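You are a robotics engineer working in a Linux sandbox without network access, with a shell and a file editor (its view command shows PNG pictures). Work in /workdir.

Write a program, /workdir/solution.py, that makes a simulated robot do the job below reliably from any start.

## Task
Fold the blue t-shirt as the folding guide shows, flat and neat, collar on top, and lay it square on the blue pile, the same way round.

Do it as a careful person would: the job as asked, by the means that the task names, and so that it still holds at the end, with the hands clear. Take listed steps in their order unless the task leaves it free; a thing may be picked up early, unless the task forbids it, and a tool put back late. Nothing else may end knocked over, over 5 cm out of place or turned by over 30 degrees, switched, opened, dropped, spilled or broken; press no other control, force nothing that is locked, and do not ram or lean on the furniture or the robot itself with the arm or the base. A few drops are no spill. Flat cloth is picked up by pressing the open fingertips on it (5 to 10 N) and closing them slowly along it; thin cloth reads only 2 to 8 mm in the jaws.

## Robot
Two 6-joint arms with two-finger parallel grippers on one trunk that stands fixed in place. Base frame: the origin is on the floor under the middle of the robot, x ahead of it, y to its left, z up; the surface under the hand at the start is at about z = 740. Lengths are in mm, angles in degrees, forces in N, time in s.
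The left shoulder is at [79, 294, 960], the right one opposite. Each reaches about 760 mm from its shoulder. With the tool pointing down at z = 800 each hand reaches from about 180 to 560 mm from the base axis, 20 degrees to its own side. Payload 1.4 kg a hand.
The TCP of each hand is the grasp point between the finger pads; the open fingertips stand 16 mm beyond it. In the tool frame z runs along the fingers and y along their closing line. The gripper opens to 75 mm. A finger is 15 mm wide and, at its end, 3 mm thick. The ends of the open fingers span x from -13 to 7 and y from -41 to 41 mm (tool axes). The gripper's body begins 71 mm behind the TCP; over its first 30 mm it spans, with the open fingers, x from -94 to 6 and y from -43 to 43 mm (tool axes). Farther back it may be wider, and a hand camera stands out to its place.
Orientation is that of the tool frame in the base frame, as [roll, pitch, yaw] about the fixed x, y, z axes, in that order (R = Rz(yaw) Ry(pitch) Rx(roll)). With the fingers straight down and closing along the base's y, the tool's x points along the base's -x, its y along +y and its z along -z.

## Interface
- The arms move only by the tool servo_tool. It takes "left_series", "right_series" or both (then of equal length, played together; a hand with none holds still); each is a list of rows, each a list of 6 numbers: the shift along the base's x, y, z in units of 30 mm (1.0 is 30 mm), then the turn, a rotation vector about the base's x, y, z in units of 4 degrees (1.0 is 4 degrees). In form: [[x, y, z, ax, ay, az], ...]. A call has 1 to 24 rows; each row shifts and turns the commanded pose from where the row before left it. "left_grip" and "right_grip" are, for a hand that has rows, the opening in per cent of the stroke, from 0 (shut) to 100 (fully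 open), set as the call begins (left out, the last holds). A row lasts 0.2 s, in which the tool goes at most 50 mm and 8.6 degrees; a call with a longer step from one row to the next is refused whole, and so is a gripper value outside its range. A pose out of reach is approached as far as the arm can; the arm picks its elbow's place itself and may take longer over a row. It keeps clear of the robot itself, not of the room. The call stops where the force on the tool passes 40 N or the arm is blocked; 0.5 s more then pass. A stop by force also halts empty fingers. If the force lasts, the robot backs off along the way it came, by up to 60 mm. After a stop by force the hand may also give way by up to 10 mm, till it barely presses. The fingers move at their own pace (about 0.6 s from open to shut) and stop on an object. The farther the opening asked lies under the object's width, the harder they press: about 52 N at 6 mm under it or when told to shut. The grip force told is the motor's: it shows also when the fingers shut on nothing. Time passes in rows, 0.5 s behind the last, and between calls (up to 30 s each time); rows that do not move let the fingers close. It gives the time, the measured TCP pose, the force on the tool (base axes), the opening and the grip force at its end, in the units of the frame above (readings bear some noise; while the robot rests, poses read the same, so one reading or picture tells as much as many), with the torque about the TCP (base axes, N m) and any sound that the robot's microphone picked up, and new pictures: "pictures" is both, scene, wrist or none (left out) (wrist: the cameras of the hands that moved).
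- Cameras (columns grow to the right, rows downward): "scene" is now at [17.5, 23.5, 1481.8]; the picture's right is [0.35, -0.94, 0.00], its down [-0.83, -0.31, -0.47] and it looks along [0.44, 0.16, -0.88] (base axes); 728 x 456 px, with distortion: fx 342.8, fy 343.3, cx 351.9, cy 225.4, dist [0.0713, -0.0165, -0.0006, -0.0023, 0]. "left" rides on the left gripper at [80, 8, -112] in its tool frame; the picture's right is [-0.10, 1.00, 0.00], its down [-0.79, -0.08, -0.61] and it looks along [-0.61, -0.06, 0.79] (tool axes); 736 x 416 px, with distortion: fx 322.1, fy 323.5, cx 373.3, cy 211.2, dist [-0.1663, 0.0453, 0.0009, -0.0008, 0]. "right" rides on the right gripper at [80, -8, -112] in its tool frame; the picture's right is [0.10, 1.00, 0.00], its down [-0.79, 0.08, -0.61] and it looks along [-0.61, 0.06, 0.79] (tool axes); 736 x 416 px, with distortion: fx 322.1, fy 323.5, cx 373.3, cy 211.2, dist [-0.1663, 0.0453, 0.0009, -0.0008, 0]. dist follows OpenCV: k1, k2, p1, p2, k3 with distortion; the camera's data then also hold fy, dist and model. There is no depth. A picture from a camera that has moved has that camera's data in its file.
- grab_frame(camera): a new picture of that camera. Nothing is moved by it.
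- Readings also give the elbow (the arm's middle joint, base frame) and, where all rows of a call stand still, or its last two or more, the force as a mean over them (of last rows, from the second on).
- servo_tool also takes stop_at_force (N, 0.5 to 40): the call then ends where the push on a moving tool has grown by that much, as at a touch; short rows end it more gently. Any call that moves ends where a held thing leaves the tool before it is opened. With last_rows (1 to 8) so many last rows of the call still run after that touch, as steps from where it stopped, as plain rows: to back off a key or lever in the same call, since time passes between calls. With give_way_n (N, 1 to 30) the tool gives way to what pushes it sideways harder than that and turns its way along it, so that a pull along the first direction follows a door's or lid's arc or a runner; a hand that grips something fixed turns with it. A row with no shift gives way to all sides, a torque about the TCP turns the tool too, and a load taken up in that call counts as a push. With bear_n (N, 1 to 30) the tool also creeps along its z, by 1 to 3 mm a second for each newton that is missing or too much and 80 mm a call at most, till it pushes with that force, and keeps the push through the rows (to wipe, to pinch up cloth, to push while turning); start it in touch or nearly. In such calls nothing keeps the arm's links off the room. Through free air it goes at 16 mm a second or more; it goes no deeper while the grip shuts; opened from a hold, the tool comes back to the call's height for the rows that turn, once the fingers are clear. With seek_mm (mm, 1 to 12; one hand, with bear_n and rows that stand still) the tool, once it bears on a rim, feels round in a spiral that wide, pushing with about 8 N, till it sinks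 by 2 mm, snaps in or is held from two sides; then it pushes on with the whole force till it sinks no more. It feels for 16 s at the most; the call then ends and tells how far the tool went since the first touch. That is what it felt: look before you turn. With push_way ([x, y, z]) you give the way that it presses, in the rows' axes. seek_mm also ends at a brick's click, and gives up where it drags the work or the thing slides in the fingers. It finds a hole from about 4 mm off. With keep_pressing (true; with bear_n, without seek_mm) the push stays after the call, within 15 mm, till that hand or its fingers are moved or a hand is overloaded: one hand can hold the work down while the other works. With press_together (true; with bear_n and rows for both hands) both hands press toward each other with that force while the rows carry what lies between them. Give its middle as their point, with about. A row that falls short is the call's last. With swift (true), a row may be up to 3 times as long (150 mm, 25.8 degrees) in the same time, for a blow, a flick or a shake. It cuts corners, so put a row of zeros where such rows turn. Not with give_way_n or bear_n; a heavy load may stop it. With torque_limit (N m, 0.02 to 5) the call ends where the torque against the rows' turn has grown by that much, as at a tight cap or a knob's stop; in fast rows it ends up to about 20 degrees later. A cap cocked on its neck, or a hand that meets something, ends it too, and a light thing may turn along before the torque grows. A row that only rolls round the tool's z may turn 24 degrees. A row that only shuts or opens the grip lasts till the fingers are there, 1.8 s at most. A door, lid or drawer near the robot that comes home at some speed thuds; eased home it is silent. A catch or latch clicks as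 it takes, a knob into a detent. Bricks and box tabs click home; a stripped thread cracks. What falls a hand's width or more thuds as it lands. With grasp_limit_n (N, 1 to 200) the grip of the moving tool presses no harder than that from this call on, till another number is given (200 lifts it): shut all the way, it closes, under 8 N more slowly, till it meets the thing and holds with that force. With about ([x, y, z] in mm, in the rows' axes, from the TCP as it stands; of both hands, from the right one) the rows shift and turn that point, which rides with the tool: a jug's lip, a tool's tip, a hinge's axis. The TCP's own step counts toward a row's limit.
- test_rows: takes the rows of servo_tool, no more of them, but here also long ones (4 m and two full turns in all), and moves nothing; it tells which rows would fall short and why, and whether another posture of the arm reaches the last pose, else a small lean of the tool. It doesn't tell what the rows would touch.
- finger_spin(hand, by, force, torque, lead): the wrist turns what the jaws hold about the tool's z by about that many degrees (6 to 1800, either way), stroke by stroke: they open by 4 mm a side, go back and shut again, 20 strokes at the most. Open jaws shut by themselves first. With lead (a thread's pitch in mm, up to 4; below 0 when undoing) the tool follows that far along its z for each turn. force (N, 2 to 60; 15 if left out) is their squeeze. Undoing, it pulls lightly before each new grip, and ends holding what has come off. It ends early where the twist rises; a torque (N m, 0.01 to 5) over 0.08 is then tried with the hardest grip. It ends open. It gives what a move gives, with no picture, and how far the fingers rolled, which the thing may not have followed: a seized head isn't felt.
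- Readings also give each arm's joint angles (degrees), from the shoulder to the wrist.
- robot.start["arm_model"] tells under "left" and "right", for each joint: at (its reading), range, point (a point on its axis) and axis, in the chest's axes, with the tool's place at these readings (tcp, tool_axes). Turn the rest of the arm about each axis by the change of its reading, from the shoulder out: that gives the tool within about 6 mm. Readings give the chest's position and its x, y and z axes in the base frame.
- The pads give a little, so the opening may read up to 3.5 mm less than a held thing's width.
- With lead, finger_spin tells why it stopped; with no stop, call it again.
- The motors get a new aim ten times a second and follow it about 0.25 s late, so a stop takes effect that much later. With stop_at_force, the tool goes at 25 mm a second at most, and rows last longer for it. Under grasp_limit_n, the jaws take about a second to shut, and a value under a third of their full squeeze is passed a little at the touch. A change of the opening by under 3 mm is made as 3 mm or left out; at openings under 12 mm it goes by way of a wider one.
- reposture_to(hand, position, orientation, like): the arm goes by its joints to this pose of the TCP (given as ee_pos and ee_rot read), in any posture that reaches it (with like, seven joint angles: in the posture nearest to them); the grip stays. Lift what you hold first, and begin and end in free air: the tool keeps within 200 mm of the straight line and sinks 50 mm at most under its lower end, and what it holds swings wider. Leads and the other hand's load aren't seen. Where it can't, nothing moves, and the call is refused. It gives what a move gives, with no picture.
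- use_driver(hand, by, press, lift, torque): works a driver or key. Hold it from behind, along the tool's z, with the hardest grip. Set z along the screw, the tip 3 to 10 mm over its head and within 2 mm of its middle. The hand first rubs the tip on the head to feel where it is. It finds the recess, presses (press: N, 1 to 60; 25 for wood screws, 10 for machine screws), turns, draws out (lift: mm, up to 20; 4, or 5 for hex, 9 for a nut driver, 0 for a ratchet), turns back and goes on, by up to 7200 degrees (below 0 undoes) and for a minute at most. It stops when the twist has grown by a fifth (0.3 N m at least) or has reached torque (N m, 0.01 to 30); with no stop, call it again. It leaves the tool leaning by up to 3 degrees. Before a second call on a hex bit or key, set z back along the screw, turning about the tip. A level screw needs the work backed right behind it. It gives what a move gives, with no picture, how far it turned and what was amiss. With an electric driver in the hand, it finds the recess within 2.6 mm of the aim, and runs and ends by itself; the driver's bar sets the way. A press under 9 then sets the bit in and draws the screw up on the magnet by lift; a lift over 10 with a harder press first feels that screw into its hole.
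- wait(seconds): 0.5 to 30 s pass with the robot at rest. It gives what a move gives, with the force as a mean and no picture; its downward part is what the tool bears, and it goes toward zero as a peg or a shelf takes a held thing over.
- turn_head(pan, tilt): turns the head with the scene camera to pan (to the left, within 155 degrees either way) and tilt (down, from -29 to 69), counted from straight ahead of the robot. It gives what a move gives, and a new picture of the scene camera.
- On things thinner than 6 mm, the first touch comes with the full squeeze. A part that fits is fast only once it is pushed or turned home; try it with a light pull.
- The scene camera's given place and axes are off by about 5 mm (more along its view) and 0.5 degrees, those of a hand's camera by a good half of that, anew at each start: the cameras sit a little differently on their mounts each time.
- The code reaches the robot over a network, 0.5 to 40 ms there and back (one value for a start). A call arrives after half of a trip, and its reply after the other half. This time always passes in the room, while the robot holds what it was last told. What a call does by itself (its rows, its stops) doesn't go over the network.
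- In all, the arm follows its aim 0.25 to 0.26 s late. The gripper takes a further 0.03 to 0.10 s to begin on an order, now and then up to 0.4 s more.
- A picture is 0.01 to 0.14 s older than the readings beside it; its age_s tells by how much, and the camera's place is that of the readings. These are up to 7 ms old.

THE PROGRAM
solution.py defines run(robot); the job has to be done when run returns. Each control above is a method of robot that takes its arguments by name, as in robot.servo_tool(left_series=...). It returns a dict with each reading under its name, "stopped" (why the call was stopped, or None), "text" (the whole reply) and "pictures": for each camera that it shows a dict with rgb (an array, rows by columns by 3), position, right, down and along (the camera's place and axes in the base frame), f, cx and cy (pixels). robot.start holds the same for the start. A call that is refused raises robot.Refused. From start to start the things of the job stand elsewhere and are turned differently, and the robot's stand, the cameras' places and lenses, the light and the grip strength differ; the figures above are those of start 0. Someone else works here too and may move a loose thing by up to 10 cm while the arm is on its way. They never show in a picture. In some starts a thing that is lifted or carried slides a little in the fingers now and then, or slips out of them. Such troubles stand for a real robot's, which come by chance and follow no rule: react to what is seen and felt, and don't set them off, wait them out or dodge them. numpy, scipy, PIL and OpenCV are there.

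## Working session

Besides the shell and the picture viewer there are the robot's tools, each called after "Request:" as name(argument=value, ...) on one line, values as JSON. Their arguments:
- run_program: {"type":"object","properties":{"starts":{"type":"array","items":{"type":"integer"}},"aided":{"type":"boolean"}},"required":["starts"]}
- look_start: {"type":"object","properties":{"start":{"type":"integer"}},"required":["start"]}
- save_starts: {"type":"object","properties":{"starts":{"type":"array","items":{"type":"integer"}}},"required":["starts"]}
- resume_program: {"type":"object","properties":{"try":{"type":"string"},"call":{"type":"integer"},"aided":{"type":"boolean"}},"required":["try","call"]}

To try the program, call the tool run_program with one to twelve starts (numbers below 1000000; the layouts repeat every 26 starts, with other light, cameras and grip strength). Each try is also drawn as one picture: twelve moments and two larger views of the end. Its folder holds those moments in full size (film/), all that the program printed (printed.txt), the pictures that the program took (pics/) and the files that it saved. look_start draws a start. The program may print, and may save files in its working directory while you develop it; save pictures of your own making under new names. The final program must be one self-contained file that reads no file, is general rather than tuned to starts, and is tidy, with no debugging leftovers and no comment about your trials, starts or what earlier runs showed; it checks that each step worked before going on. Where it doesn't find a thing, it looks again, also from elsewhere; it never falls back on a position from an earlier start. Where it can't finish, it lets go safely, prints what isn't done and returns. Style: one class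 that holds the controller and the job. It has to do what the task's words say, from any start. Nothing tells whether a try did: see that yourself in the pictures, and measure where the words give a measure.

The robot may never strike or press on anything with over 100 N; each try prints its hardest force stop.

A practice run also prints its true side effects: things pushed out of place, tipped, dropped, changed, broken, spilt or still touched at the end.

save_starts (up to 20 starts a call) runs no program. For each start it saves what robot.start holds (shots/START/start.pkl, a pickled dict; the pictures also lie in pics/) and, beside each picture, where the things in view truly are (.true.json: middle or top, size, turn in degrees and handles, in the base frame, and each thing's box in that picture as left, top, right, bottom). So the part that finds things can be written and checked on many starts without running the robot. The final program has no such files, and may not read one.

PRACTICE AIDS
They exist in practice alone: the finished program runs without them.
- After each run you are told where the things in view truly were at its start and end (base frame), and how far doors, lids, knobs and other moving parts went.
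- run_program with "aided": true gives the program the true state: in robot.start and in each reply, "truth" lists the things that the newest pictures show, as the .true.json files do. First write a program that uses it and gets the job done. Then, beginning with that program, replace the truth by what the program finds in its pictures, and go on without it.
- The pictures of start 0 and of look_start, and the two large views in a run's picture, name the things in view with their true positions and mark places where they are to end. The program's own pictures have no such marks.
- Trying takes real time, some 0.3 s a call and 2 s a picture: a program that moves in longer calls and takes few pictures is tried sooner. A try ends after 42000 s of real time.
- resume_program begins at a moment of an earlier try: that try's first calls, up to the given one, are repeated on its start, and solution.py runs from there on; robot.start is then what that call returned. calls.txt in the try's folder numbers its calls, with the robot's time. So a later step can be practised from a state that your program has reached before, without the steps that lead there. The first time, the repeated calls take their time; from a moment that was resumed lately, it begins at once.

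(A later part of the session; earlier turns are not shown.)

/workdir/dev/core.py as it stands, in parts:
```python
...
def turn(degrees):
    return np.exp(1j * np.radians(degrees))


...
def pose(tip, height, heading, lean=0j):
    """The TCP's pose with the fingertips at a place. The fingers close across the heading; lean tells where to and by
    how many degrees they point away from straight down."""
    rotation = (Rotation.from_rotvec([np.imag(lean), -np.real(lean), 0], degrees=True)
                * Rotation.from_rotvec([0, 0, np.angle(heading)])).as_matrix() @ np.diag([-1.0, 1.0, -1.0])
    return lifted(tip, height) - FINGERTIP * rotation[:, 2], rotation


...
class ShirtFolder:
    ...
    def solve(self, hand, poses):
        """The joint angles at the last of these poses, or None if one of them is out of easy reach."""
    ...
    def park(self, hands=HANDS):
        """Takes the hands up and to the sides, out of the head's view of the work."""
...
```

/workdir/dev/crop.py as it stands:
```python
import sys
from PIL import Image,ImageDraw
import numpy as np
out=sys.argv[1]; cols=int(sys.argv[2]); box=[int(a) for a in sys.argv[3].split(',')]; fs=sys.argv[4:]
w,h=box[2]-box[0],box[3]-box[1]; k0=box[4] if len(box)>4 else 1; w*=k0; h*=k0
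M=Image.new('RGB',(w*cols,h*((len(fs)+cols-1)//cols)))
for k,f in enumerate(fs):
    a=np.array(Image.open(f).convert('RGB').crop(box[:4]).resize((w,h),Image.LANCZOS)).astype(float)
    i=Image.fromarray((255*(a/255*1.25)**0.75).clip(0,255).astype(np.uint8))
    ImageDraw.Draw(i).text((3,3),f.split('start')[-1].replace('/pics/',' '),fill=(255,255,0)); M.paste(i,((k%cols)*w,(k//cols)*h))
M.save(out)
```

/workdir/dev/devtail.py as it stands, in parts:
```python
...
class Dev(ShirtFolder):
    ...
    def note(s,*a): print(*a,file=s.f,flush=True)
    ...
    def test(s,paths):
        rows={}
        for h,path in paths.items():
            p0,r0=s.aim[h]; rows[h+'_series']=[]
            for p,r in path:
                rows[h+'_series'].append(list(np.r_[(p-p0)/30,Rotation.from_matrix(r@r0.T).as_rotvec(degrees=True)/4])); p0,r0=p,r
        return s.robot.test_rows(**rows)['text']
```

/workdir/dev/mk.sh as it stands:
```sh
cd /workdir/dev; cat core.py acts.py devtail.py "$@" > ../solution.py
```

```bash
cd /workdir; python3 dev/crop.py /tmp/a.png 2 0,0,736,416 runs/029_start415/pics/0{04,14,24,34}_left.png runs/029_start373/pics/0{04,14}_left.png; sed -n 5,24p runs/029_start373/log.txt | cut -c1-200
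```

```text
4 pinch l t 7.9 [272.6 100.  783.6] off [1.1 3.1 0.7] F [-0.6, -0.5, 0.8] w 39.9  real 10 
locate {'left': (np.complex128(-1-8j), np.float64(0.9475668529147743))}
5 pinch l t 8.9 [269.1  89.3 766. ] off [-0.9  2.   0.8] F [-1.0, 0.6, 1.6] w 39.9  real 14 
6 pinch.stay l t 10.6 [269.6  88.4 760.6] off [-0.4  1.1 -4.6] F [1.8, -0.6, 9.8] w 39.9  real 32 
7 pinch l t 12.0 [269.8  70.3 759.5] off [-3.9  2.6 -3.8] F [0.1, 2.3, 8.5] w 2.1  real 56 
turn_in [270.+67.j 274.-39.j] -3.895962803241787 (-4+10j)
8 turn_in l t 13.1 [271.4  47.2 794.4] off [-4.  89.2 14.7] F [-0.3, 1.6, -0.8] w 0.0 stopped in row 4 (left hand): the held thing left the tool; the commanded pose is now the  real 79 
9 turn_in.stay l t 14.1 [271.2  46.9 794.5] off [-0.2 -0.3  0.1] F [0.0, 1.2, -0.4] w 21.9  real 80 
10 park l t 17.4 [259.4 467.6 948.6] off [-0.6 -2.4 -1.4] F [0.9, 0.6, -0.9] w 21.9  real 84 
11 look {'centre': [496.0, -63.0, 742.0], 'corners': [[259.0, 91.0, 746.0], [271.0, -238.0, 742.0], [620.0, -311.0, 742.0], [600.0, 194.0, 742.0]], 'top_z': 748.0, 'own_corners': [[271.0, -238.0, 742.
shirt (261-61j) 2.1 0.77 [154, 156, 157, 157, 158, 198, 229, 233, 146] [166, 166, 165, 165, 164, 207, 237, 242, 149]
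12 pinch l t 21.0 [271.4  78.1 785.2] off [0.  2.  1.2] F [0.3, 0.0, 0.9] w 30.0  real 90 
locate {'left': (np.complex128(-4-10j), np.float64(0.961501211227584))}
13 pinch l t 21.8 [266.9  73.8 767.2] off [-1.5  0.7  1.5] F [0.5, 0.1, 1.2] w 30.0  real 93 
14 pinch.stay l t 23.5 [266.6  73.7 759.5] off [-1.8  0.6 -6.2] F [0.2, 1.6, 9.5] w 30.0  real 113 
15 pinch l t 24.9 [266.5  59.8 759. ] off [-5.5  1.6 -6.7] F [-1.4, 1.3, 9.9] w 2.4  real 133 
turn_in [268.+59.j 271.-29.j] -3.728023427262359 (-4+10j)
16 turn_in l t 27.4 [271.4 -32.5 780.8] off [-0.9 -0.9  1.1] F [-3.2, 3.7, 0.6] w 2.4  real 171 
17 turn_in.stay l t 28.8 [271.1 -32.  780.4] off [-1.2 -0.4  0.7] F [2.4, -0.9, 0.7] w 22.2  real 191 
18 turn_in l t 29.9 [270.5 -36.5 834.3] off [-2.   0.1 -1.4] F [-0.3, -0.9, -2.0] w 22.2  real 206 
```

View /tmp/a.png

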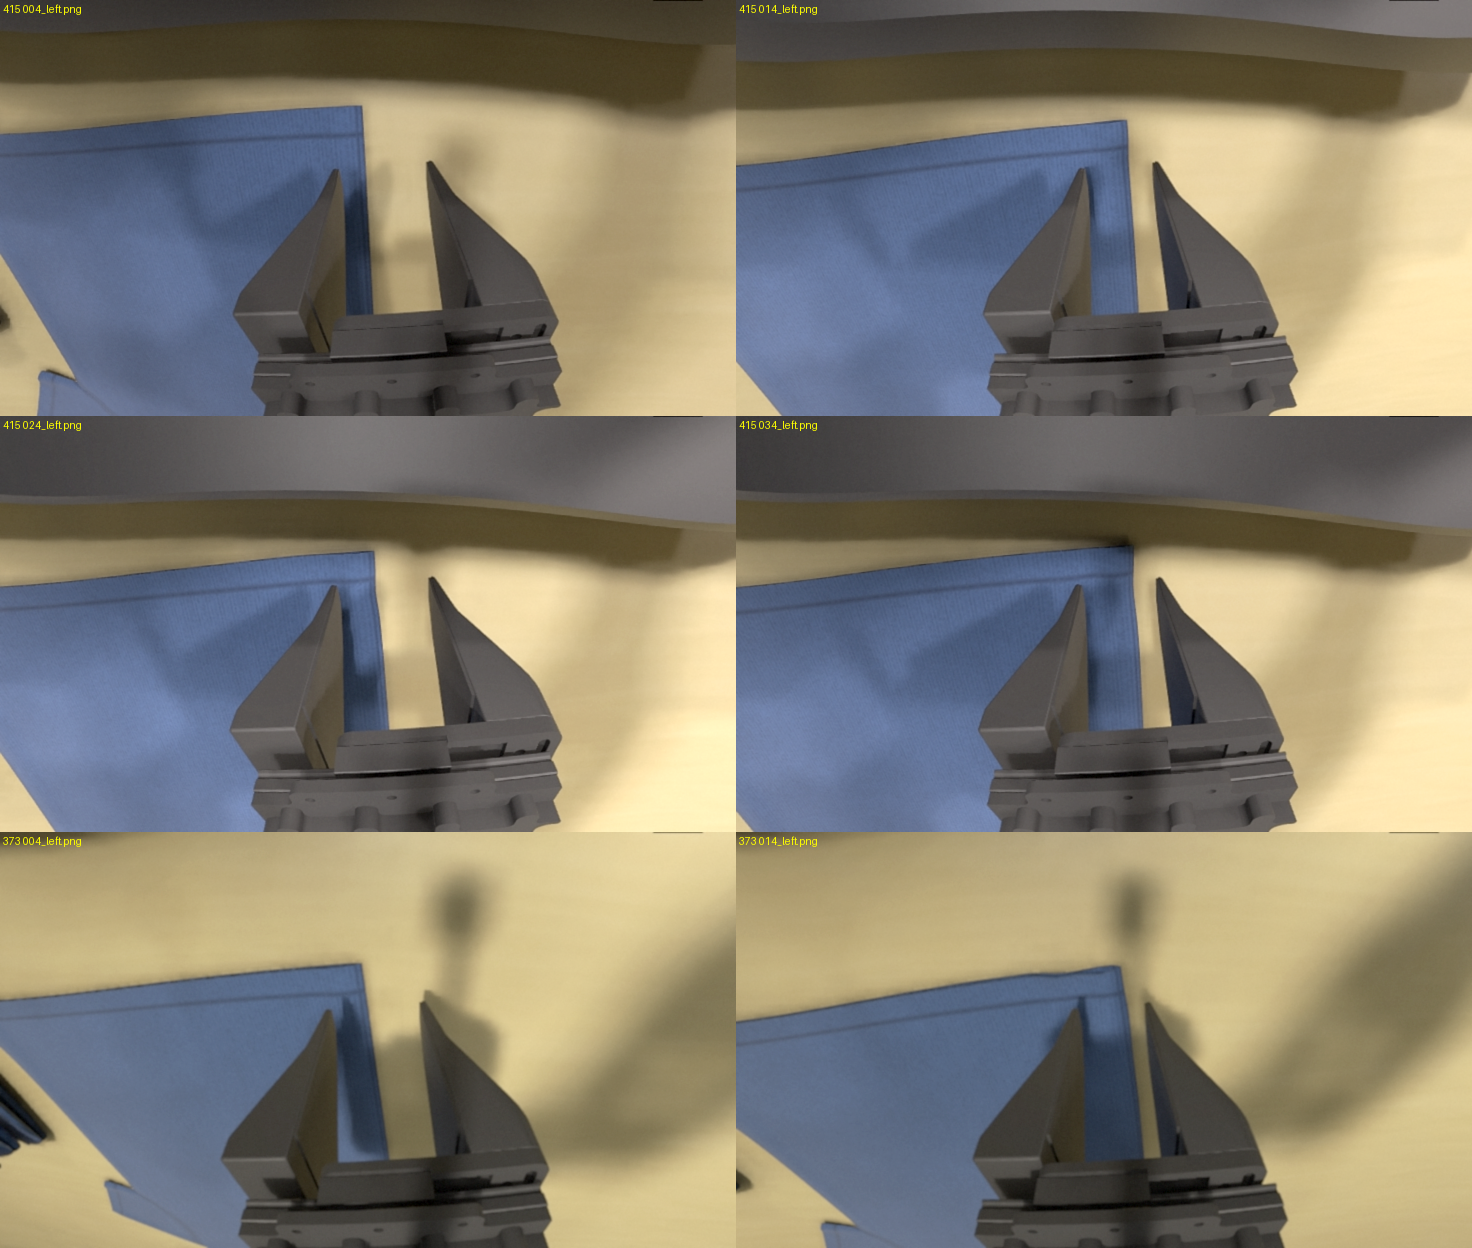

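```bash
cd /workdir; cat > dev/e12.py <<'E'
import re
def run(robot):
    b=Dev(robot); b.park()
    def T(name,L,R):
        P={}
        for h,(tip,z,hd,lean) in (('left',L),('right',R)):
            g=pose(tip,z,turn(hd),lean)
            if b.solve(h,[g]) is None: b.note('R',name,'IK',h); return
            P[h]=[g]
        t=b.test(P); m=re.findall(r'[^\n]*short[^\n]*',t)
        b.note('R',name,'OK' if not m else ' | '.join(x[-120:] for x in m))
    for d in (70,85):
      for pn,pf in ((20,0),(35,0),(45,10),(35,-10)):
        for ln,lf in ((15,15),(0,20),(-15,20),(-30,20),(15,45),(-30,0),(-20,-20),(-45,-15)):
            T(('nearL',d,pn,pf,ln,lf),(400-d-58j,10,0,complex(pn,ln)),(400+d-58j,10,0,complex(pf,lf)))
        for ln,lf in ((15,15),(20,0),(20,-15),(35,0),(45,10),(0,-30),(-20,-20),(-15,-45)):
            T(('nearR',d,pn,pf,ln,lf),(400+d-8j,10,0,complex(pf,lf)),(400-d-8j,10,0,complex(pn,ln)))
E
sh dev/mk.sh e12.py
```

```text
(no output)
```

Request:
run_program(starts=[24], aided=true)

```text
start 24: the program ran to its end; ended at 4 s after 80 calls; force stops 0; side effects: none; picture: runs/030_start24/film.png
truly, at the start (base frame, mm): blue t-shirt middle [454.0, -22.0, 742.0], its own corners (two of the hem, then the upper outer ends) [[218.0, -183.0, 742.0], [227.0, 150.0, 742.0], [573.0, 227.0, 742.0], [563.0, -277.0, 743.0]], the middle of its top edge [657.0, -27.0, 742.0], 100% lying open; folded blue t-shirt middle [338.0, -425.0, 792.0], turned -98.0 degrees; folded blue t-shirt middle [340.0, -433.0, 771.0], turned -97.0 degrees; folded blue t-shirt middle [346.0, -430.0, 750.0], turned -100.0 degrees; folding guide middle [756.0, -175.0, 873.0], turned -95.0 degrees
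truly, at the end (base frame, mm): blue t-shirt middle [454.0, -22.0, 742.0], its own corners (two of the hem, then the upper outer ends) [[218.0, -183.0, 742.0], [227.0, 150.0, 742.0], [573.0, 227.0, 742.0], [563.0, -277.0, 743.0]], the middle of its top edge [657.0, -27.0, 742.0], 100% lying open; folded blue t-shirt middle [338.0, -425.0, 792.0], turned -98.0 degrees; folded blue t-shirt middle [340.0, -433.0, 771.0], turned -97.0 degrees; folded blue t-shirt middle [346.0, -430.0, 750.0], turned -100.0 degrees
```

```bash
cd /workdir; grep -m3 -A2 '^test' runs/030_*/log.txt | cut -c1-400; grep '^R' runs/030_*/log.txt | sed -E 's/the arm would meet //g; s/ and [0-9.]+ degrees//g' | cut -c1-150 | grep -v IK
```

```text
test every row is in reach
R ('nearL', 70, 20, 0, 15, 15) OK
test every row is in reach
R ('nearL', 70, 20, 0, 0, 20) OK
test every row is in reach
R ('nearL', 70, 20, 0, -15, 20) OK
test every row is in reach
R ('nearL', 70, 20, 0, 15, 15) OK
R ('nearL', 70, 20, 0, 0, 20) OK
R ('nearL', 70, 20, 0, -15, 20) OK
R ('nearL', 70, 20, 0, -30, 20) OK
R ('nearL', 70, 20, 0, 15, 45) OK
R ('nearL', 70, 20, 0, -30, 0) OK
R ('nearR', 70, 20, 0, 20, -15) OK
R ('nearR', 70, 20, 0, 0, -30) OK
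R ('nearR', 70, 20, 0, -20, -20) 1: the other arm; short by 54.0 mm; another posture of the arm reaches the last pose)
R ('nearR', 70, 20, 0, -15, -45) OK
R ('nearL', 70, 35, 0, 15, 15) he arm would meet the robot's body; short by 118.0 mm; another posture of the arm reaches the last pose)
R ('nearL', 70, 35, 0, 0, 20) he arm would meet the robot's body; short by 113.0 mm; another posture of the arm reaches the last pose)
R ('nearL', 70, 35, 0, -15, 20) he arm would meet the robot's body; short by 116.0 mm; another posture of the arm reaches the last pose)
R ('nearL', 70, 35, 0, -30, 20) e arm would meet the robot's body; short by 135.0 mm; another posture of the arm reaches the last pose)
R ('nearL', 70, 35, 0, 15, 45) he arm would meet the robot's body; short by 118.0 mm; another posture of the arm reaches the last pose)
R ('nearL', 70, 35, 0, -30, 0) e arm would meet the robot's body; short by 135.0 mm; another posture of the arm reaches the last pose)
R ('nearR', 70, 35, 0, 20, -15) e arm would meet the robot's body; short by 347.0 mm; another posture of the arm reaches the last pose)
R ('nearR', 70, 35, 0, 0, -30) e arm would meet the robot's body; short by 363.0 mm; another posture of the arm reaches the last pose)
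R ('nearR', 70, 35, 0, -20, -20) e arm would meet the robot's body; short by 371.0 mm; another posture of the arm reaches the last pose)
R ('nearR', 70, 35, 0, -15, -45) e arm would meet the robot's body; short by 372.0 mm; another posture of the arm reaches the last pose)
R ('nearL', 70, 45, 10, 15, 15) posture reaches the last pose from here; it does with the tool turned by [-9.0, 11.0, -5.0] degrees about the base axe
R ('nearL', 70, 45, 10, 0, 20) osture reaches the last pose from here; it does with the tool turned by [-11.0, 0.0, -11.0] degrees about the base axes
R ('nearL', 70, 45, 10, -15, 20) e arm would meet the robot's body; short by 163.0 mm; another posture of the arm reaches the last pose)
R ('nearL', 70, 45, 10, -30, 20) e arm would meet the robot's body; short by 177.0 mm; another posture of the arm reaches the last pose)
R ('nearL', 70, 45, 10, 15, 45) posture reaches the last pose from here; it does with the tool turned by [-9.0, 11.0, -5.0] degrees about the base axe
R ('nearL', 70, 45, 10, -30, 0) e arm would meet the robot's body; short by 177.0 mm; another posture of the arm reaches the last pose)
R ('nearL', 70, 45, 10, -20, -20) e arm would meet the robot's body; short by 169.0 mm; another posture of the arm reaches the last pose)
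R ('nearL', 70, 45, 10, -45, -15) e arm would meet the robot's body; short by 194.0 mm; another posture of the arm reaches the last pose)
R ('nearR', 70, 45, 10, 20, 0) e arm would meet the robot's body; short by 372.0 mm; another posture of the arm reaches the last pose)
R ('nearR', 70, 45, 10, 20, -15) e arm would meet the robot's body; short by 372.0 mm; another posture of the arm reaches the last pose)
R ('nearR', 70, 45, 10, 35, 0) e arm would meet the robot's body; short by 355.0 mm; another posture of the arm reaches the last pose)
R ('nearR', 70, 45, 10, 0, -30) posture reaches the last pose from here; it does with the tool turned by [-7.0, 11.0, -8.0] degrees about the base axe
R ('nearR', 70, 45, 10, -20, -20) sture reaches the last pose from here; it does with the tool turned by [-11.0, -2.0, -10.0] degrees about the base a
R ('nearR', 70, 45, 10, -15, -45) sture reaches the last pose from here; it does with the tool turned by [-11.0, -1.0, -10.0] degrees about the base a
R ('nearL', 70, 35, -10, 15, 15) he arm would meet the robot's body; short by 118.0 mm; another posture of the arm reaches the last pose)
R ('nearL', 70, 35, -10, 0, 20) he arm would meet the robot's body; short by 113.0 mm; another posture of the arm reaches the last pose)
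R ('nearL', 70, 35, -10, -15, 20) he arm would meet the robot's body; short by 116.0 mm; another posture of the arm reaches the last pose)
R ('nearL', 70, 35, -10, -30, 20) e arm would meet the robot's body; short by 135.0 mm; another posture of the arm reaches the last pose)
R ('nearL', 70, 35, -10, 15, 45) he arm would meet the robot's body; short by 118.0 mm; another posture of the arm reaches the last pose)
R ('nearR', 70, 35, -10, 0, -30) e arm would meet the robot's body; short by 363.0 mm; another posture of the arm reaches the last pose)
R ('nearR', 70, 35, -10, -15, -45) e arm would meet the robot's body; short by 372.0 mm; another posture of the arm reaches the last pose)
R ('nearL', 85, 20, 0, 15, 15) OK
R ('nearL', 85, 20, 0, 0, 20) OK
R ('nearL', 85, 20, 0, -15, 20) OK
R ('nearL', 85, 20, 0, -30, 20) OK
R ('nearL', 85, 20, 0, 15, 45) OK
R ('nearL', 85, 20, 0, -30, 0) OK
R ('nearR', 85, 20, 0, 20, -15) OK
R ('nearR', 85, 20, 0, 0, -30) OK
R ('nearR', 85, 20, 0, -20, -20) OK
R ('nearR', 85, 20, 0, -15, -45) OK
R ('nearL', 85, 35, 0, 15, 15)  posture reaches the last pose from here; it does with the tool turned by [-1.0, 15.0, 4.0] degrees about the base axes
R ('nearL', 85, 35, 0, 0, 20) r posture reaches the last pose from here; it does with the tool turned by [0.0, 15.0, 0.0] degrees about the base axes)
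R ('nearL', 85, 35, 0, -15, 20)  posture reaches the last pose from here; it does with the tool turned by [-8.0, 9.0, -9.0] degrees about the base axe
R ('nearL', 85, 35, 0, -30, 20) osture reaches the last pose from here; it does with the tool turned by [-12.0, -2.0, -8.0] degrees about the base axe
R ('nearL', 85, 35, 0, 15, 45)  posture reaches the last pose from here; it does with the tool turned by [-1.0, 15.0, 4.0] degrees about the base axes
R ('nearL', 85, 35, 0, -30, 0) osture reaches the last pose from here; it does with the tool turned by [-12.0, -2.0, -8.0] degrees about the base axes
R ('nearR', 85, 35, 0, 20, -15)  posture reaches the last pose from here; it does with the tool turned by [-2.0, 14.0, 5.0] degrees about the base axe
R ('nearR', 85, 35, 0, 0, -30) r posture reaches the last pose from here; it does with the tool turned by [0.0, 15.0, 0.0] degrees about the base axes
R ('nearR', 85, 35, 0, -20, -20)  posture reaches the last pose from here; it does with the tool turned by [-8.0, 9.0, -9.0] degrees about the base ax
R ('nearR', 85, 35, 0, -15, -45)  posture reaches the last pose from here; it does with the tool turned by [-8.0, 9.0, -9.0] degrees about the base ax
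R ('nearL', 85, 45, 10, 15, 15) posture reaches the last pose from here; it does with the tool turned by [11.0, -1.0, 10.0] degrees about the base axe
R ('nearL', 85, 45, 10, 0, 20)  posture reaches the last pose from here; it does with the tool turned by [7.0, -11.0, 8.0] degrees about the base axes
R ('nearL', 85, 45, 10, -15, 20) sture reaches the last pose from here; it does with the tool turned by [-11.0, -1.0, -10.0] degrees about the base ax
R ('nearL', 85, 45, 10, -30, 20) e arm would meet the robot's body; short by 183.0 mm; another posture of the arm reaches the last pose)
R ('nearL', 85, 45, 10, 15, 45) posture reaches the last pose from here; it does with the tool turned by [11.0, -1.0, 10.0] degrees about the base axe
R ('nearL', 85, 45, 10, -30, 0) e arm would meet the robot's body; short by 183.0 mm; another posture of the arm reaches the last pose)
R ('nearL', 85, 45, 10, -45, -15) posture reaches the last pose from here; it does with the tool turned by [-5.0, 5.0, -13.0] degrees about the base a
R ('nearR', 85, 45, 10, 20, 0) e arm would meet the robot's body; short by 378.0 mm; another posture of the arm reaches the last pose)
R ('nearR', 85, 45, 10, 20, -15) e arm would meet the robot's body; short by 378.0 mm; another posture of the arm reaches the last pose)
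R ('nearR', 85, 45, 10, 35, 0) e arm would meet the robot's body; short by 364.0 mm; another posture of the arm reaches the last pose)
R ('nearR', 85, 45, 10, 0, -30)  posture reaches the last pose from here; it does with the tool turned by [7.0, -11.0, 8.0] degrees about the base axe
R ('nearR', 85, 45, 10, -20, -20) sture reaches the last pose from here; it does with the tool turned by [-11.0, -2.0, -10.0] degrees about the base a
R ('nearR', 85, 45, 10, -15, -45) sture reaches the last pose from here; it does with the tool turned by [-11.0, -1.0, -10.0] degrees about the base a
R ('nearL', 85, 35, -10, 0, 20) r posture reaches the last pose from here; it does with the tool turned by [0.0, 15.0, 0.0] degrees about the base axe
R ('nearL', 85, 35, -10, -15, 20)  posture reaches the last pose from here; it does with the tool turned by [-8.0, 9.0, -9.0] degrees about the base a
R ('nearL', 85, 35, -10, -30, 20) osture reaches the last pose from here; it does with the tool turned by [-12.0, -2.0, -8.0] degrees about the base a
R ('nearL', 85, 35, -10, 15, 45)  posture reaches the last pose from here; it does with the tool turned by [-1.0, 15.0, 4.0] degrees about the base ax
R ('nearR', 85, 35, -10, -15, -45)  posture reaches the last pose from here; it does with the tool turned by [-8.0, 9.0, -9.0] degrees about the base 
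```

```bash
cd /workdir; ls; ls dev runs | head -100; cat dev/core.py
```

```text
dev
pics
runs
shots
solution.py
start0
dev:
acts.py
acts_old.py
bot2.py
core.py
crop.py
devtail.py
dry.py
e1.py
e10.py
e11.py
e12.py
e2.py
e3.py
e4.py
e5.py
e6.py
e7.py
e8.py
e9.py
fake.py
hem.py
kin.py
lib.py
mk.sh
mont.py
p1.py
p2.py
see.py
stack.py
tops.py
topv.py
vis.py

runs:
003_start7
004_start2
004_start28
004_start54
005_start102
005_start128
005_start154
005_start24
005_start50
005_start76
006_start102
006_start24
006_start50
006_start76
007_start11
007_start115
007_start141
007_start37
007_start63
007_start89
008_start11
008_start115
008_start141
008_start167
008_start193
008_start219
008_start245
008_start271
008_start297
008_start37
008_start63
008_start89
009_start11
009_start2
009_start24
009_start37
010_start11
010_start115
010_start141
010_start37
010_start63
010_start89
011_start24
012_start24
013_start24
014_start24
015_start24
016_start24
017_start24
018_start24
019_start24
020_start24
021_start24
022_start24
023_start24
024_start24
025_start24
026_start24
027_start11
027_start115
027_start141
027_start37
027_start63
027_start89
028_start180
"""Folds the blue t-shirt as the guide shows and lays it on the blue pile.

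Points on the table are complex numbers x + iy (mm). A frame is a pair (origin, heading): in the shirt's frame the real
part runs from the hem to the collar and the imaginary part to the left. Heights count from the table.
"""
from functools import partial
from types import SimpleNamespace

import cv2
import numpy as np
from scipy.optimize import least_squares
from scipy.spatial import cKDTree
from scipy.spatial.transform import Rotation

TABLE = 740.0
FINGERTIP = 16.0                                    # beyond the TCP
NEAREST = 208.0                                     # the least x at which a hand works clear of the robot's base
HANDS = ('left', 'right')
SIDE = {'left': 1, 'right': -1}
SHOULDER = {'left': 60 + 300j, 'right': 60 - 300j}
JOINTS = [0, 1, 3, 4, 5, 6]                         # the third of the seven readings is no joint

# The left half of the spread shirt, from the hem's corner round the sleeve to the middle of the collar.
BODY = [165j, 261 + 165j, 250 + 204j, 333 + 256j, 342 + 253j, 394 + 166j]
COLLAR = [429 + 78j, 444 + 54j, 433 + 28j, 430]
# The left half of a folded shirt, from its middle.
FOLDED = [-115, -113 + 80j, -100 + 89j, 84 + 89j, 104 + 51j, 93 + 26j, 90]
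PILE_HEIGHT = 60.0


class Failed(Exception):
    """A step that could not be done."""


def turn(degrees):
    return np.exp(1j * np.radians(degrees))


def unit(z):
    return z / abs(z)


def out_of(frame, points):
    return frame[0] + frame[1] * points


def into(frame, points):
    return (points - frame[0]) / frame[1]


def xy(points):
    return np.stack([np.real(points), np.imag(points)], -1)


def lifted(points, height):
    return np.stack(np.broadcast_arrays(np.real(points), np.imag(points), TABLE + height), -1)


def ring(left, right):
    return np.r_[left, np.conj(right)[::-1]]


def along(polygon, step=1.0):
    """Points all round a closed polygon."""
    return np.concatenate([np.linspace(a, b, max(1, int(abs(b - a) / step)), endpoint=False)
                           for a, b in zip(polygon, np.roll(polygon, -1))])


def disc(radius):
    return cv2.getStructuringElement(cv2.MORPH_ELLIPSE, (2 * int(round(radius)) + 1,) * 2)


def pose(tip, height, heading, lean=0j):
    """The TCP's pose with the fingertips at a place. The fingers close across the heading; lean tells where to and by
    how many degrees they point away from straight down."""
    rotation = (Rotation.from_rotvec([np.imag(lean), -np.real(lean), 0], degrees=True)
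                * Rotation.from_rotvec([0, 0, np.angle(heading)])).as_matrix() @ np.diag([-1.0, 1.0, -1.0])
    return lifted(tip, height) - FINGERTIP * rotation[:, 2], rotation


def parts(position, rotation):
    """The tip, height, heading and lean of a pose."""
    tip, fingers = position + FINGERTIP * rotation[:, 2], rotation[:, 2]
    lean = np.degrees(np.arctan2(np.hypot(*fingers[:2]), -fingers[2])) * np.exp(1j * np.arctan2(fingers[1], fingers[0]))
    roll = pose(0j, 0, 1, lean)[1].T @ rotation
    return complex(*tip[:2]), tip[2] - TABLE, complex(roll[0, 0], -roll[1, 0]), lean


class ShirtFolder:
    def __init__(self, robot):
        self.robot = robot
        self.state = robot.start
        self.aim = {hand: self.measured(hand) for hand in HANDS}
        self.arms = {hand: {key: np.array(value) for key, value in robot.start['arm_model'][hand].items()}
                     for hand in HANDS}
        self.chest = np.array([0.0, 0.0, robot.start['chest position'][2]])
        self.offset = 0j                            # from where the head sees a thing to where a hand finds it
        self.scene = self.shirt = self.pile = None
        self.halves = {1: BODY, -1: BODY}           # each half's outline; None while it is being folded

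    # ---- the arms' geometry ----

    def forward(self, hand, angles):
        """The tool's position and rotation, and a point on and the direction of each joint's axis."""
        arm = self.arms[hand]
        rotation, shift, points, axes = np.eye(3), self.chest, [], []
        turns = Rotation.from_rotvec(arm['axis'][JOINTS] * (angles - arm['at'][JOINTS])[:, None], degrees=True)
        for point, axis, step in zip(arm['point'][JOINTS], arm['axis'][JOINTS], turns.as_matrix()):
            points.append(rotation @ point + shift)
            axes.append(rotation @ axis)
            shift = shift + rotation @ (point - step @ point)
            rotation = rotation @ step
        return rotation @ arm['tcp'] + shift, rotation @ arm['tool_axes'].T, np.array(points), np.array(axes)

    def solve(self, hand, poses):
        """The joint angles at the last of these poses, or None if one of them is out of easy reach."""
        low, high = self.arms[hand]['range'][JOINTS].T + np.array([[3], [-3]])
        low[2] = 20
        bearing = np.angle(complex(*poses[0][0][:2]) - SHOULDER[hand], deg=True)
        angles = np.array([-SIDE[hand] * bearing, 40, 100, 40, 90, 0])
        for position, rotation in poses:
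            for _ in range(25):
                p, r, points, axes = self.forward(hand, angles)
                error = np.r_[position - p, 200 * Rotation.from_matrix(rotation @ r.T).as_rotvec()]
                if np.linalg.norm(error) < 0.5:
                    break
                jacobian = np.vstack([np.cross(axes, p - points).T, 200 * axes.T])
                step = np.degrees(np.linalg.solve(jacobian.T @ jacobian + 100 * np.eye(6), jacobian.T @ error))
                angles = np.clip(angles + step * min(1, 25 / np.abs(step).max()), low, high)
            else:
                return None
        return angles

    def swing(self, hand, start, goal, steps=4):
        """Poses that lead evenly, by the joints, from one pose to another."""
        a, b = self.solve(hand, [start]), self.solve(hand, [goal])
        if a is None or b is None:
            return [goal] * steps
        return [self.forward(hand, a + (b - a) * i / steps)[:2] for i in range(1, steps)] + [goal]

    def easy(self, hand, tip, height, heading, lean=0j):
        """That pose, leaning away from the shoulder as much more as its reach asks for."""
        outward = unit(tip - SHOULDER[hand])
        for extra in range(0, 81, 5):
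            if self.solve(hand, [pose(tip + 10 * outward, height, heading, lean + extra * outward)]) is not None:
                return pose(tip, height, heading, lean + extra * outward)
        raise Failed('a place is out of the %s hand\'s reach' % hand)

    # ---- motion ----

    def measured(self, hand):
        return (np.array(self.state[hand + '_ee_pos'], float),
                Rotation.from_euler('xyz', self.state[hand + '_ee_rot'], degrees=True).as_matrix())

    def holds(self, hand):
        return 0.9 < self.state[hand + '_gripper_width'] < 25

    def move(self, paths, speed=245, rest=0, opening=None, pictures='none', **options):
        """Leads the hands through their poses together. Tells whether they got to the end."""
        rows, aim = {hand: [] for hand in paths}, dict(self.aim)
        for goals in zip(*paths.values()):
            steps = [np.r_[p - aim[hand][0], Rotation.from_matrix(r @ aim[hand][1].T).as_rotvec(degrees=True)]
                     for hand, (p, r) in zip(paths, goals)]
            seconds = max(max(np.linalg.norm(s[:3]) / speed, np.linalg.norm(s[3:]) / 42) for s in steps)
            count = max(1, int(np.ceil(seconds / 0.2)))
            for hand, step, goal in zip(paths, steps, goals):
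                rows[hand] += [list(step / count / [30, 30, 30, 4, 4, 4])] * count
                aim[hand] = goal
        if opening is not None:
            options.update({hand + '_grip': opening / 0.75 for hand in paths})
        rows = {hand + '_series': series + [[0] * 6] * rest for hand, series in rows.items()}
        total = len(next(iter(rows.values())))
        for first in range(0, total, 24):
            self.servo(pictures=pictures if first + 24 >= total else 'none', **options,
                       **{name: series[first:first + 24] for name, series in rows.items()})
            if self.state['stopped'] or 'out of reach' in self.state['text']:
                self.aim.update({hand: self.measured(hand) for hand in paths})
                return False
        self.aim = aim
        return True

    def servo(self, **arguments):
        self.state = self.robot.servo_tool(**arguments)

    def stay(self, hands, rows, **options):
        return self.move({hand: [self.aim[hand]] for hand in hands}, rest=rows - 1, **options)

    def park(self, hands=HANDS):
        """Takes the hands up and to the sides, out of the head's view of the work."""
        places = {'left': pose(260 + 470j, 194, turn(20)), 'right': pose(200 - 600j, 194, turn(-30))}
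        for _ in range(3):
            paths = {}
            for hand in hands:
                tip, height, heading, lean = parts(*self.aim[hand])
                up = self.easy(hand, tip, max(height, 130), heading, lean)
                paths[hand] = [up] + self.swing(hand, up, places[hand])
            if self.move(paths):
                return
        raise Failed('an arm cannot be taken aside')

    # ---- seeing ----

    @staticmethod
    def project(picture, points):
        rays = points - picture['position']
        depth = np.maximum(rays @ picture['along'], 1e-3)
        x, y = rays @ picture['right'] / depth, rays @ picture['down'] / depth
        k1, k2, p1, p2, k3 = picture['dist']
        r2 = x * x + y * y
        gain = 1 + r2 * (k1 + r2 * (k2 + r2 * k3))
        column = picture['f'] * (x * gain + 2 * p1 * x * y + p2 * (r2 + 2 * x * x)) + picture['cx']
        row = picture['fy'] * (y * gain + p1 * (r2 + 2 * y * y) + 2 * p2 * x * y) + picture['cy']
        return [np.where(r2 < 3, value, -1e4).astype(np.float32) for value in (column, row)]

    def view(self, picture, height, corner=120 - 760j, size=760 + 1320j, grain=1.5):
        """A picture laid onto a level plane, with masks of blue cloth and bare table and the edge between them."""
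        def blueness(image):
            return (image[..., 2] - image[..., 0]) / (image.sum(-1) + 15)

        grid = corner + np.arange(0, size.real, grain)[:, None] + 1j * np.arange(0, size.imag, grain)
        column, row = self.project(picture, lifted(grid, height))
        image = cv2.GaussianBlur(picture['rgb'].astype(np.float32), (0, 0), 0.7)
        counts, levels = np.histogram(blueness(image), np.arange(0.11, 0.4, 0.01))
        cloth_level = levels[counts.argmax()] + 0.005 if counts.max() > 300 else 0.2
        inside = (column > 1) & (row > 1) & (column < image.shape[1] - 2) & (row < image.shape[0] - 2)
        image = cv2.remap(image, column, row, cv2.INTER_LINEAR)
        blue, light = blueness(image) - cloth_level, image.mean(-1)
        core = cv2.morphologyEx(np.uint8((blue > -0.11) & inside), cv2.MORPH_OPEN, disc(3 / grain))
        table = cv2.morphologyEx(np.uint8((blue < -0.285) & inside & (light > 35)), cv2.MORPH_OPEN, disc(2 / grain))
        cloth = np.uint8(blue > -0.21) & cv2.dilate(core, disc(4 / grain))
        rim = (cloth > cv2.erode(cloth, disc(1))) & (cv2.dilate(table, disc(6 / grain)) > 0)
        return SimpleNamespace(picture=picture, height=height, corner=corner, grain=grain, grid=grid, blue=blue,
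                               light=light, cloth=cloth, table=table, edge=grid[rim])

    @staticmethod
    def fill(view, polygon):
        mask = np.zeros(view.cloth.shape, np.uint8)
        return cv2.fillPoly(mask, [np.int32(np.round(xy((polygon - view.corner) / view.grain)[:, ::-1]))], 1)

    @staticmethod
    def sample(view, image, points):
        index = np.float32(xy(np.atleast_2d(points - view.corner) / view.grain))
        return cv2.remap(np.float32(image), index[..., 1], index[..., 0], cv2.INTER_LINEAR)

    @staticmethod
    def fit(edge, model, frame, reaches=(20, 12, 8, 5)):
        """Moves a frame till its model lies on the edge. Also gives the share of the model that has edge on it."""
        def moved(x):
            return frame[0] + complex(x[0], x[1]), frame[1] * turn(x[2] / 4)

        tree, x = cKDTree(xy(model)), np.zeros(3)
        for reach in reaches:
            near = edge[tree.query(xy(into(moved(x), edge)))[0] < reach]
            if len(near) < 20:
                return frame, 0.0
            x = least_squares(lambda x: np.r_[tree.query(xy(into(moved(x), near)))[0], 0.03 * x], x,
                              loss='soft_l1', f_scale=2, max_nfev=20).x
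        return moved(x), np.mean(cKDTree(xy(into(moved(x), edge))).query(xy(model))[0] < 4)

    def search(self, view, outline, known, angles):
        """The frame in which an outline covers cloth best. known tells which places round the outline count."""
        grain, reach = 4 * view.grain, 340
        size, middle = int(reach / grain), complex(outline.real.max() + outline.real.min()) / 2
        image = cv2.copyMakeBorder((np.float32(view.cloth) - view.table)[::4, ::4], *[size] * 4, cv2.BORDER_CONSTANT)
        steps = np.arange(-size, size + 1) * grain
        best = (-np.inf, None)
        for heading in turn(angles):
            shape = np.zeros((2 * size + 1,) * 2, np.uint8)
            cv2.fillPoly(shape, [np.int32(np.round(xy((outline - middle) * heading / grain)[:, ::-1])) + size], 1)
            weight = (2.0 * shape - cv2.dilate(shape, disc(4))) * known((steps[:, None] + 1j * steps) / heading + middle)
            _, score, _, (j, i) = cv2.minMaxLoc(cv2.matchTemplate(image, np.float32(weight), cv2.TM_CCORR))
            if score > best[0]:
                best = score, (view.corner + grain * complex(i, j) - middle * heading, heading)
        return best[1]

    def find_print(self, view):
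        """The frame of a folded shirt that lies face up, from the white words and the yellow bar under them."""
        solid = cv2.morphologyEx(view.cloth, cv2.MORPH_CLOSE, disc(20 / view.grain))
        marks = np.uint8(view.blue < -0.12) & cv2.erode(solid, disc(12 / view.grain))
        count, labels = cv2.connectedComponents(cv2.dilate(marks, disc(10 / view.grain)))
        best = (0, None)
        for label in range(1, count):
            mark = (labels == label) & (marks > 0)
            points = view.grid[mark]
            if not 900 < len(points) * view.grain ** 2 < 6000:
                continue
            for heading in turn(np.arange(-180, 180, 3)):
                local = into((points.mean(), heading), points)
                bar = local.real < np.percentile(local.real, 1) + 10
                span = np.ptp(local.imag[bar])
                score = bar.sum() * view.grain ** 2 * (view.blue[mark][bar].mean() < view.blue[mark][~bar].mean() + 0.03)
                if 65 < span < 105 and 50 < np.ptp(local.real) < 90 and score > best[0]:
                    best = score, (points[bar], heading)
        if best[1] is None:
            return None
        bar, heading = best[1]
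        heading = heading * np.sqrt(unit(-np.sum(((bar - bar.mean()) / heading) ** 2)))
        return bar.mean() + 65 * heading, heading

    def shadow(self, view, frame, low, high):
        """The outline that a stack of folded shirts between two heights has in a view."""
        eye = view.picture['position']
        foot, outline = complex(*eye[:2]), out_of(frame, ring(FOLDED, FOLDED))
        return [foot + (outline - foot) * (eye[2] - TABLE - view.height) / (eye[2] - TABLE - h) for h in (low, high)]

    def look(self):
        """A new view of the table from the head, with the pile found and blanked out."""
        picture = self.robot.grab_frame(camera='scene')['pictures']['scene']
        self.pile = self.find_print(self.view(picture, PILE_HEIGHT, grain=2)) or self.pile
        view = self.scene = self.view(picture, 3)
        if self.pile:
            hull = cv2.convexHull(np.float32(xy(np.concatenate(self.shadow(view, self.pile, 0, PILE_HEIGHT)))))[:, 0]
            pile = cv2.dilate(self.fill(view, hull[:, 0] + 1j * hull[:, 1]), disc(14 / view.grain))
            view.bare = view.cloth & (1 - pile)
            view.edge = view.edge[self.sample(view, pile, view.edge)[0] == 0]

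    def find_shirt(self):
        """Finds the shirt's frame in the newest view, by those parts of its outline that are known."""
        def known(points):
            return np.all([(side * points.imag < 60) | (half is not None) for side, half in self.halves.items()], 0)

        outline = ring(*[list(self.halves[side] or [90j]) + COLLAR for side in (1, -1)])
        model = along(outline)
        model, share = model[known(model)], 0
        if self.shirt:
            frame, share = self.fit(self.scene.edge, model, self.shirt)
        if share < 0.7:
            angles = np.angle(self.shirt[1], deg=True) + np.arange(-36, 37, 6) if self.shirt else np.arange(-180, 180, 6)
            other, better = self.fit(self.scene.edge, model, self.search(self.scene, outline, known, angles))
            if better > share:
                frame, share = other, better
        if share > 0.4:
            self.shirt = frame
        return share

    def locate(self, hand, point, height=3):
        """Matches the hand's picture with the head's round a point: the offset between them, and how well they agree."""
        def signed(view):
            return np.where(view.cloth, 1.0, -1.0 * cv2.dilate(view.table, disc(3)))

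        size, slack = 60, 24
        near = self.view(self.state['pictures'][hand], height, point + self.offset - size * (1 + 1j),
                         (2 * size + 0.5) * (1 + 1j), 1)
        bell = np.exp(-0.5 * (np.arange(-size, size + 1) / 30) ** 2)
        patch = np.float32(signed(near) * np.outer(bell, bell))
        steps = np.arange(-size - slack, size + slack + 1)
        far = self.sample(self.scene, signed(self.scene), point + steps[:, None] + 1j * steps)
        shifts = np.arange(-slack, slack + 1)[:, None] + 1j * np.arange(-slack, slack + 1)
        scores = cv2.matchTemplate(cv2.GaussianBlur(far, (0, 0), 1.5), patch, cv2.TM_CCORR) - 0.5 * abs(shifts) ** 2
        return self.offset - shifts.flat[scores.argmax()], scores.max() / max(np.abs(patch).sum(), 500)
```

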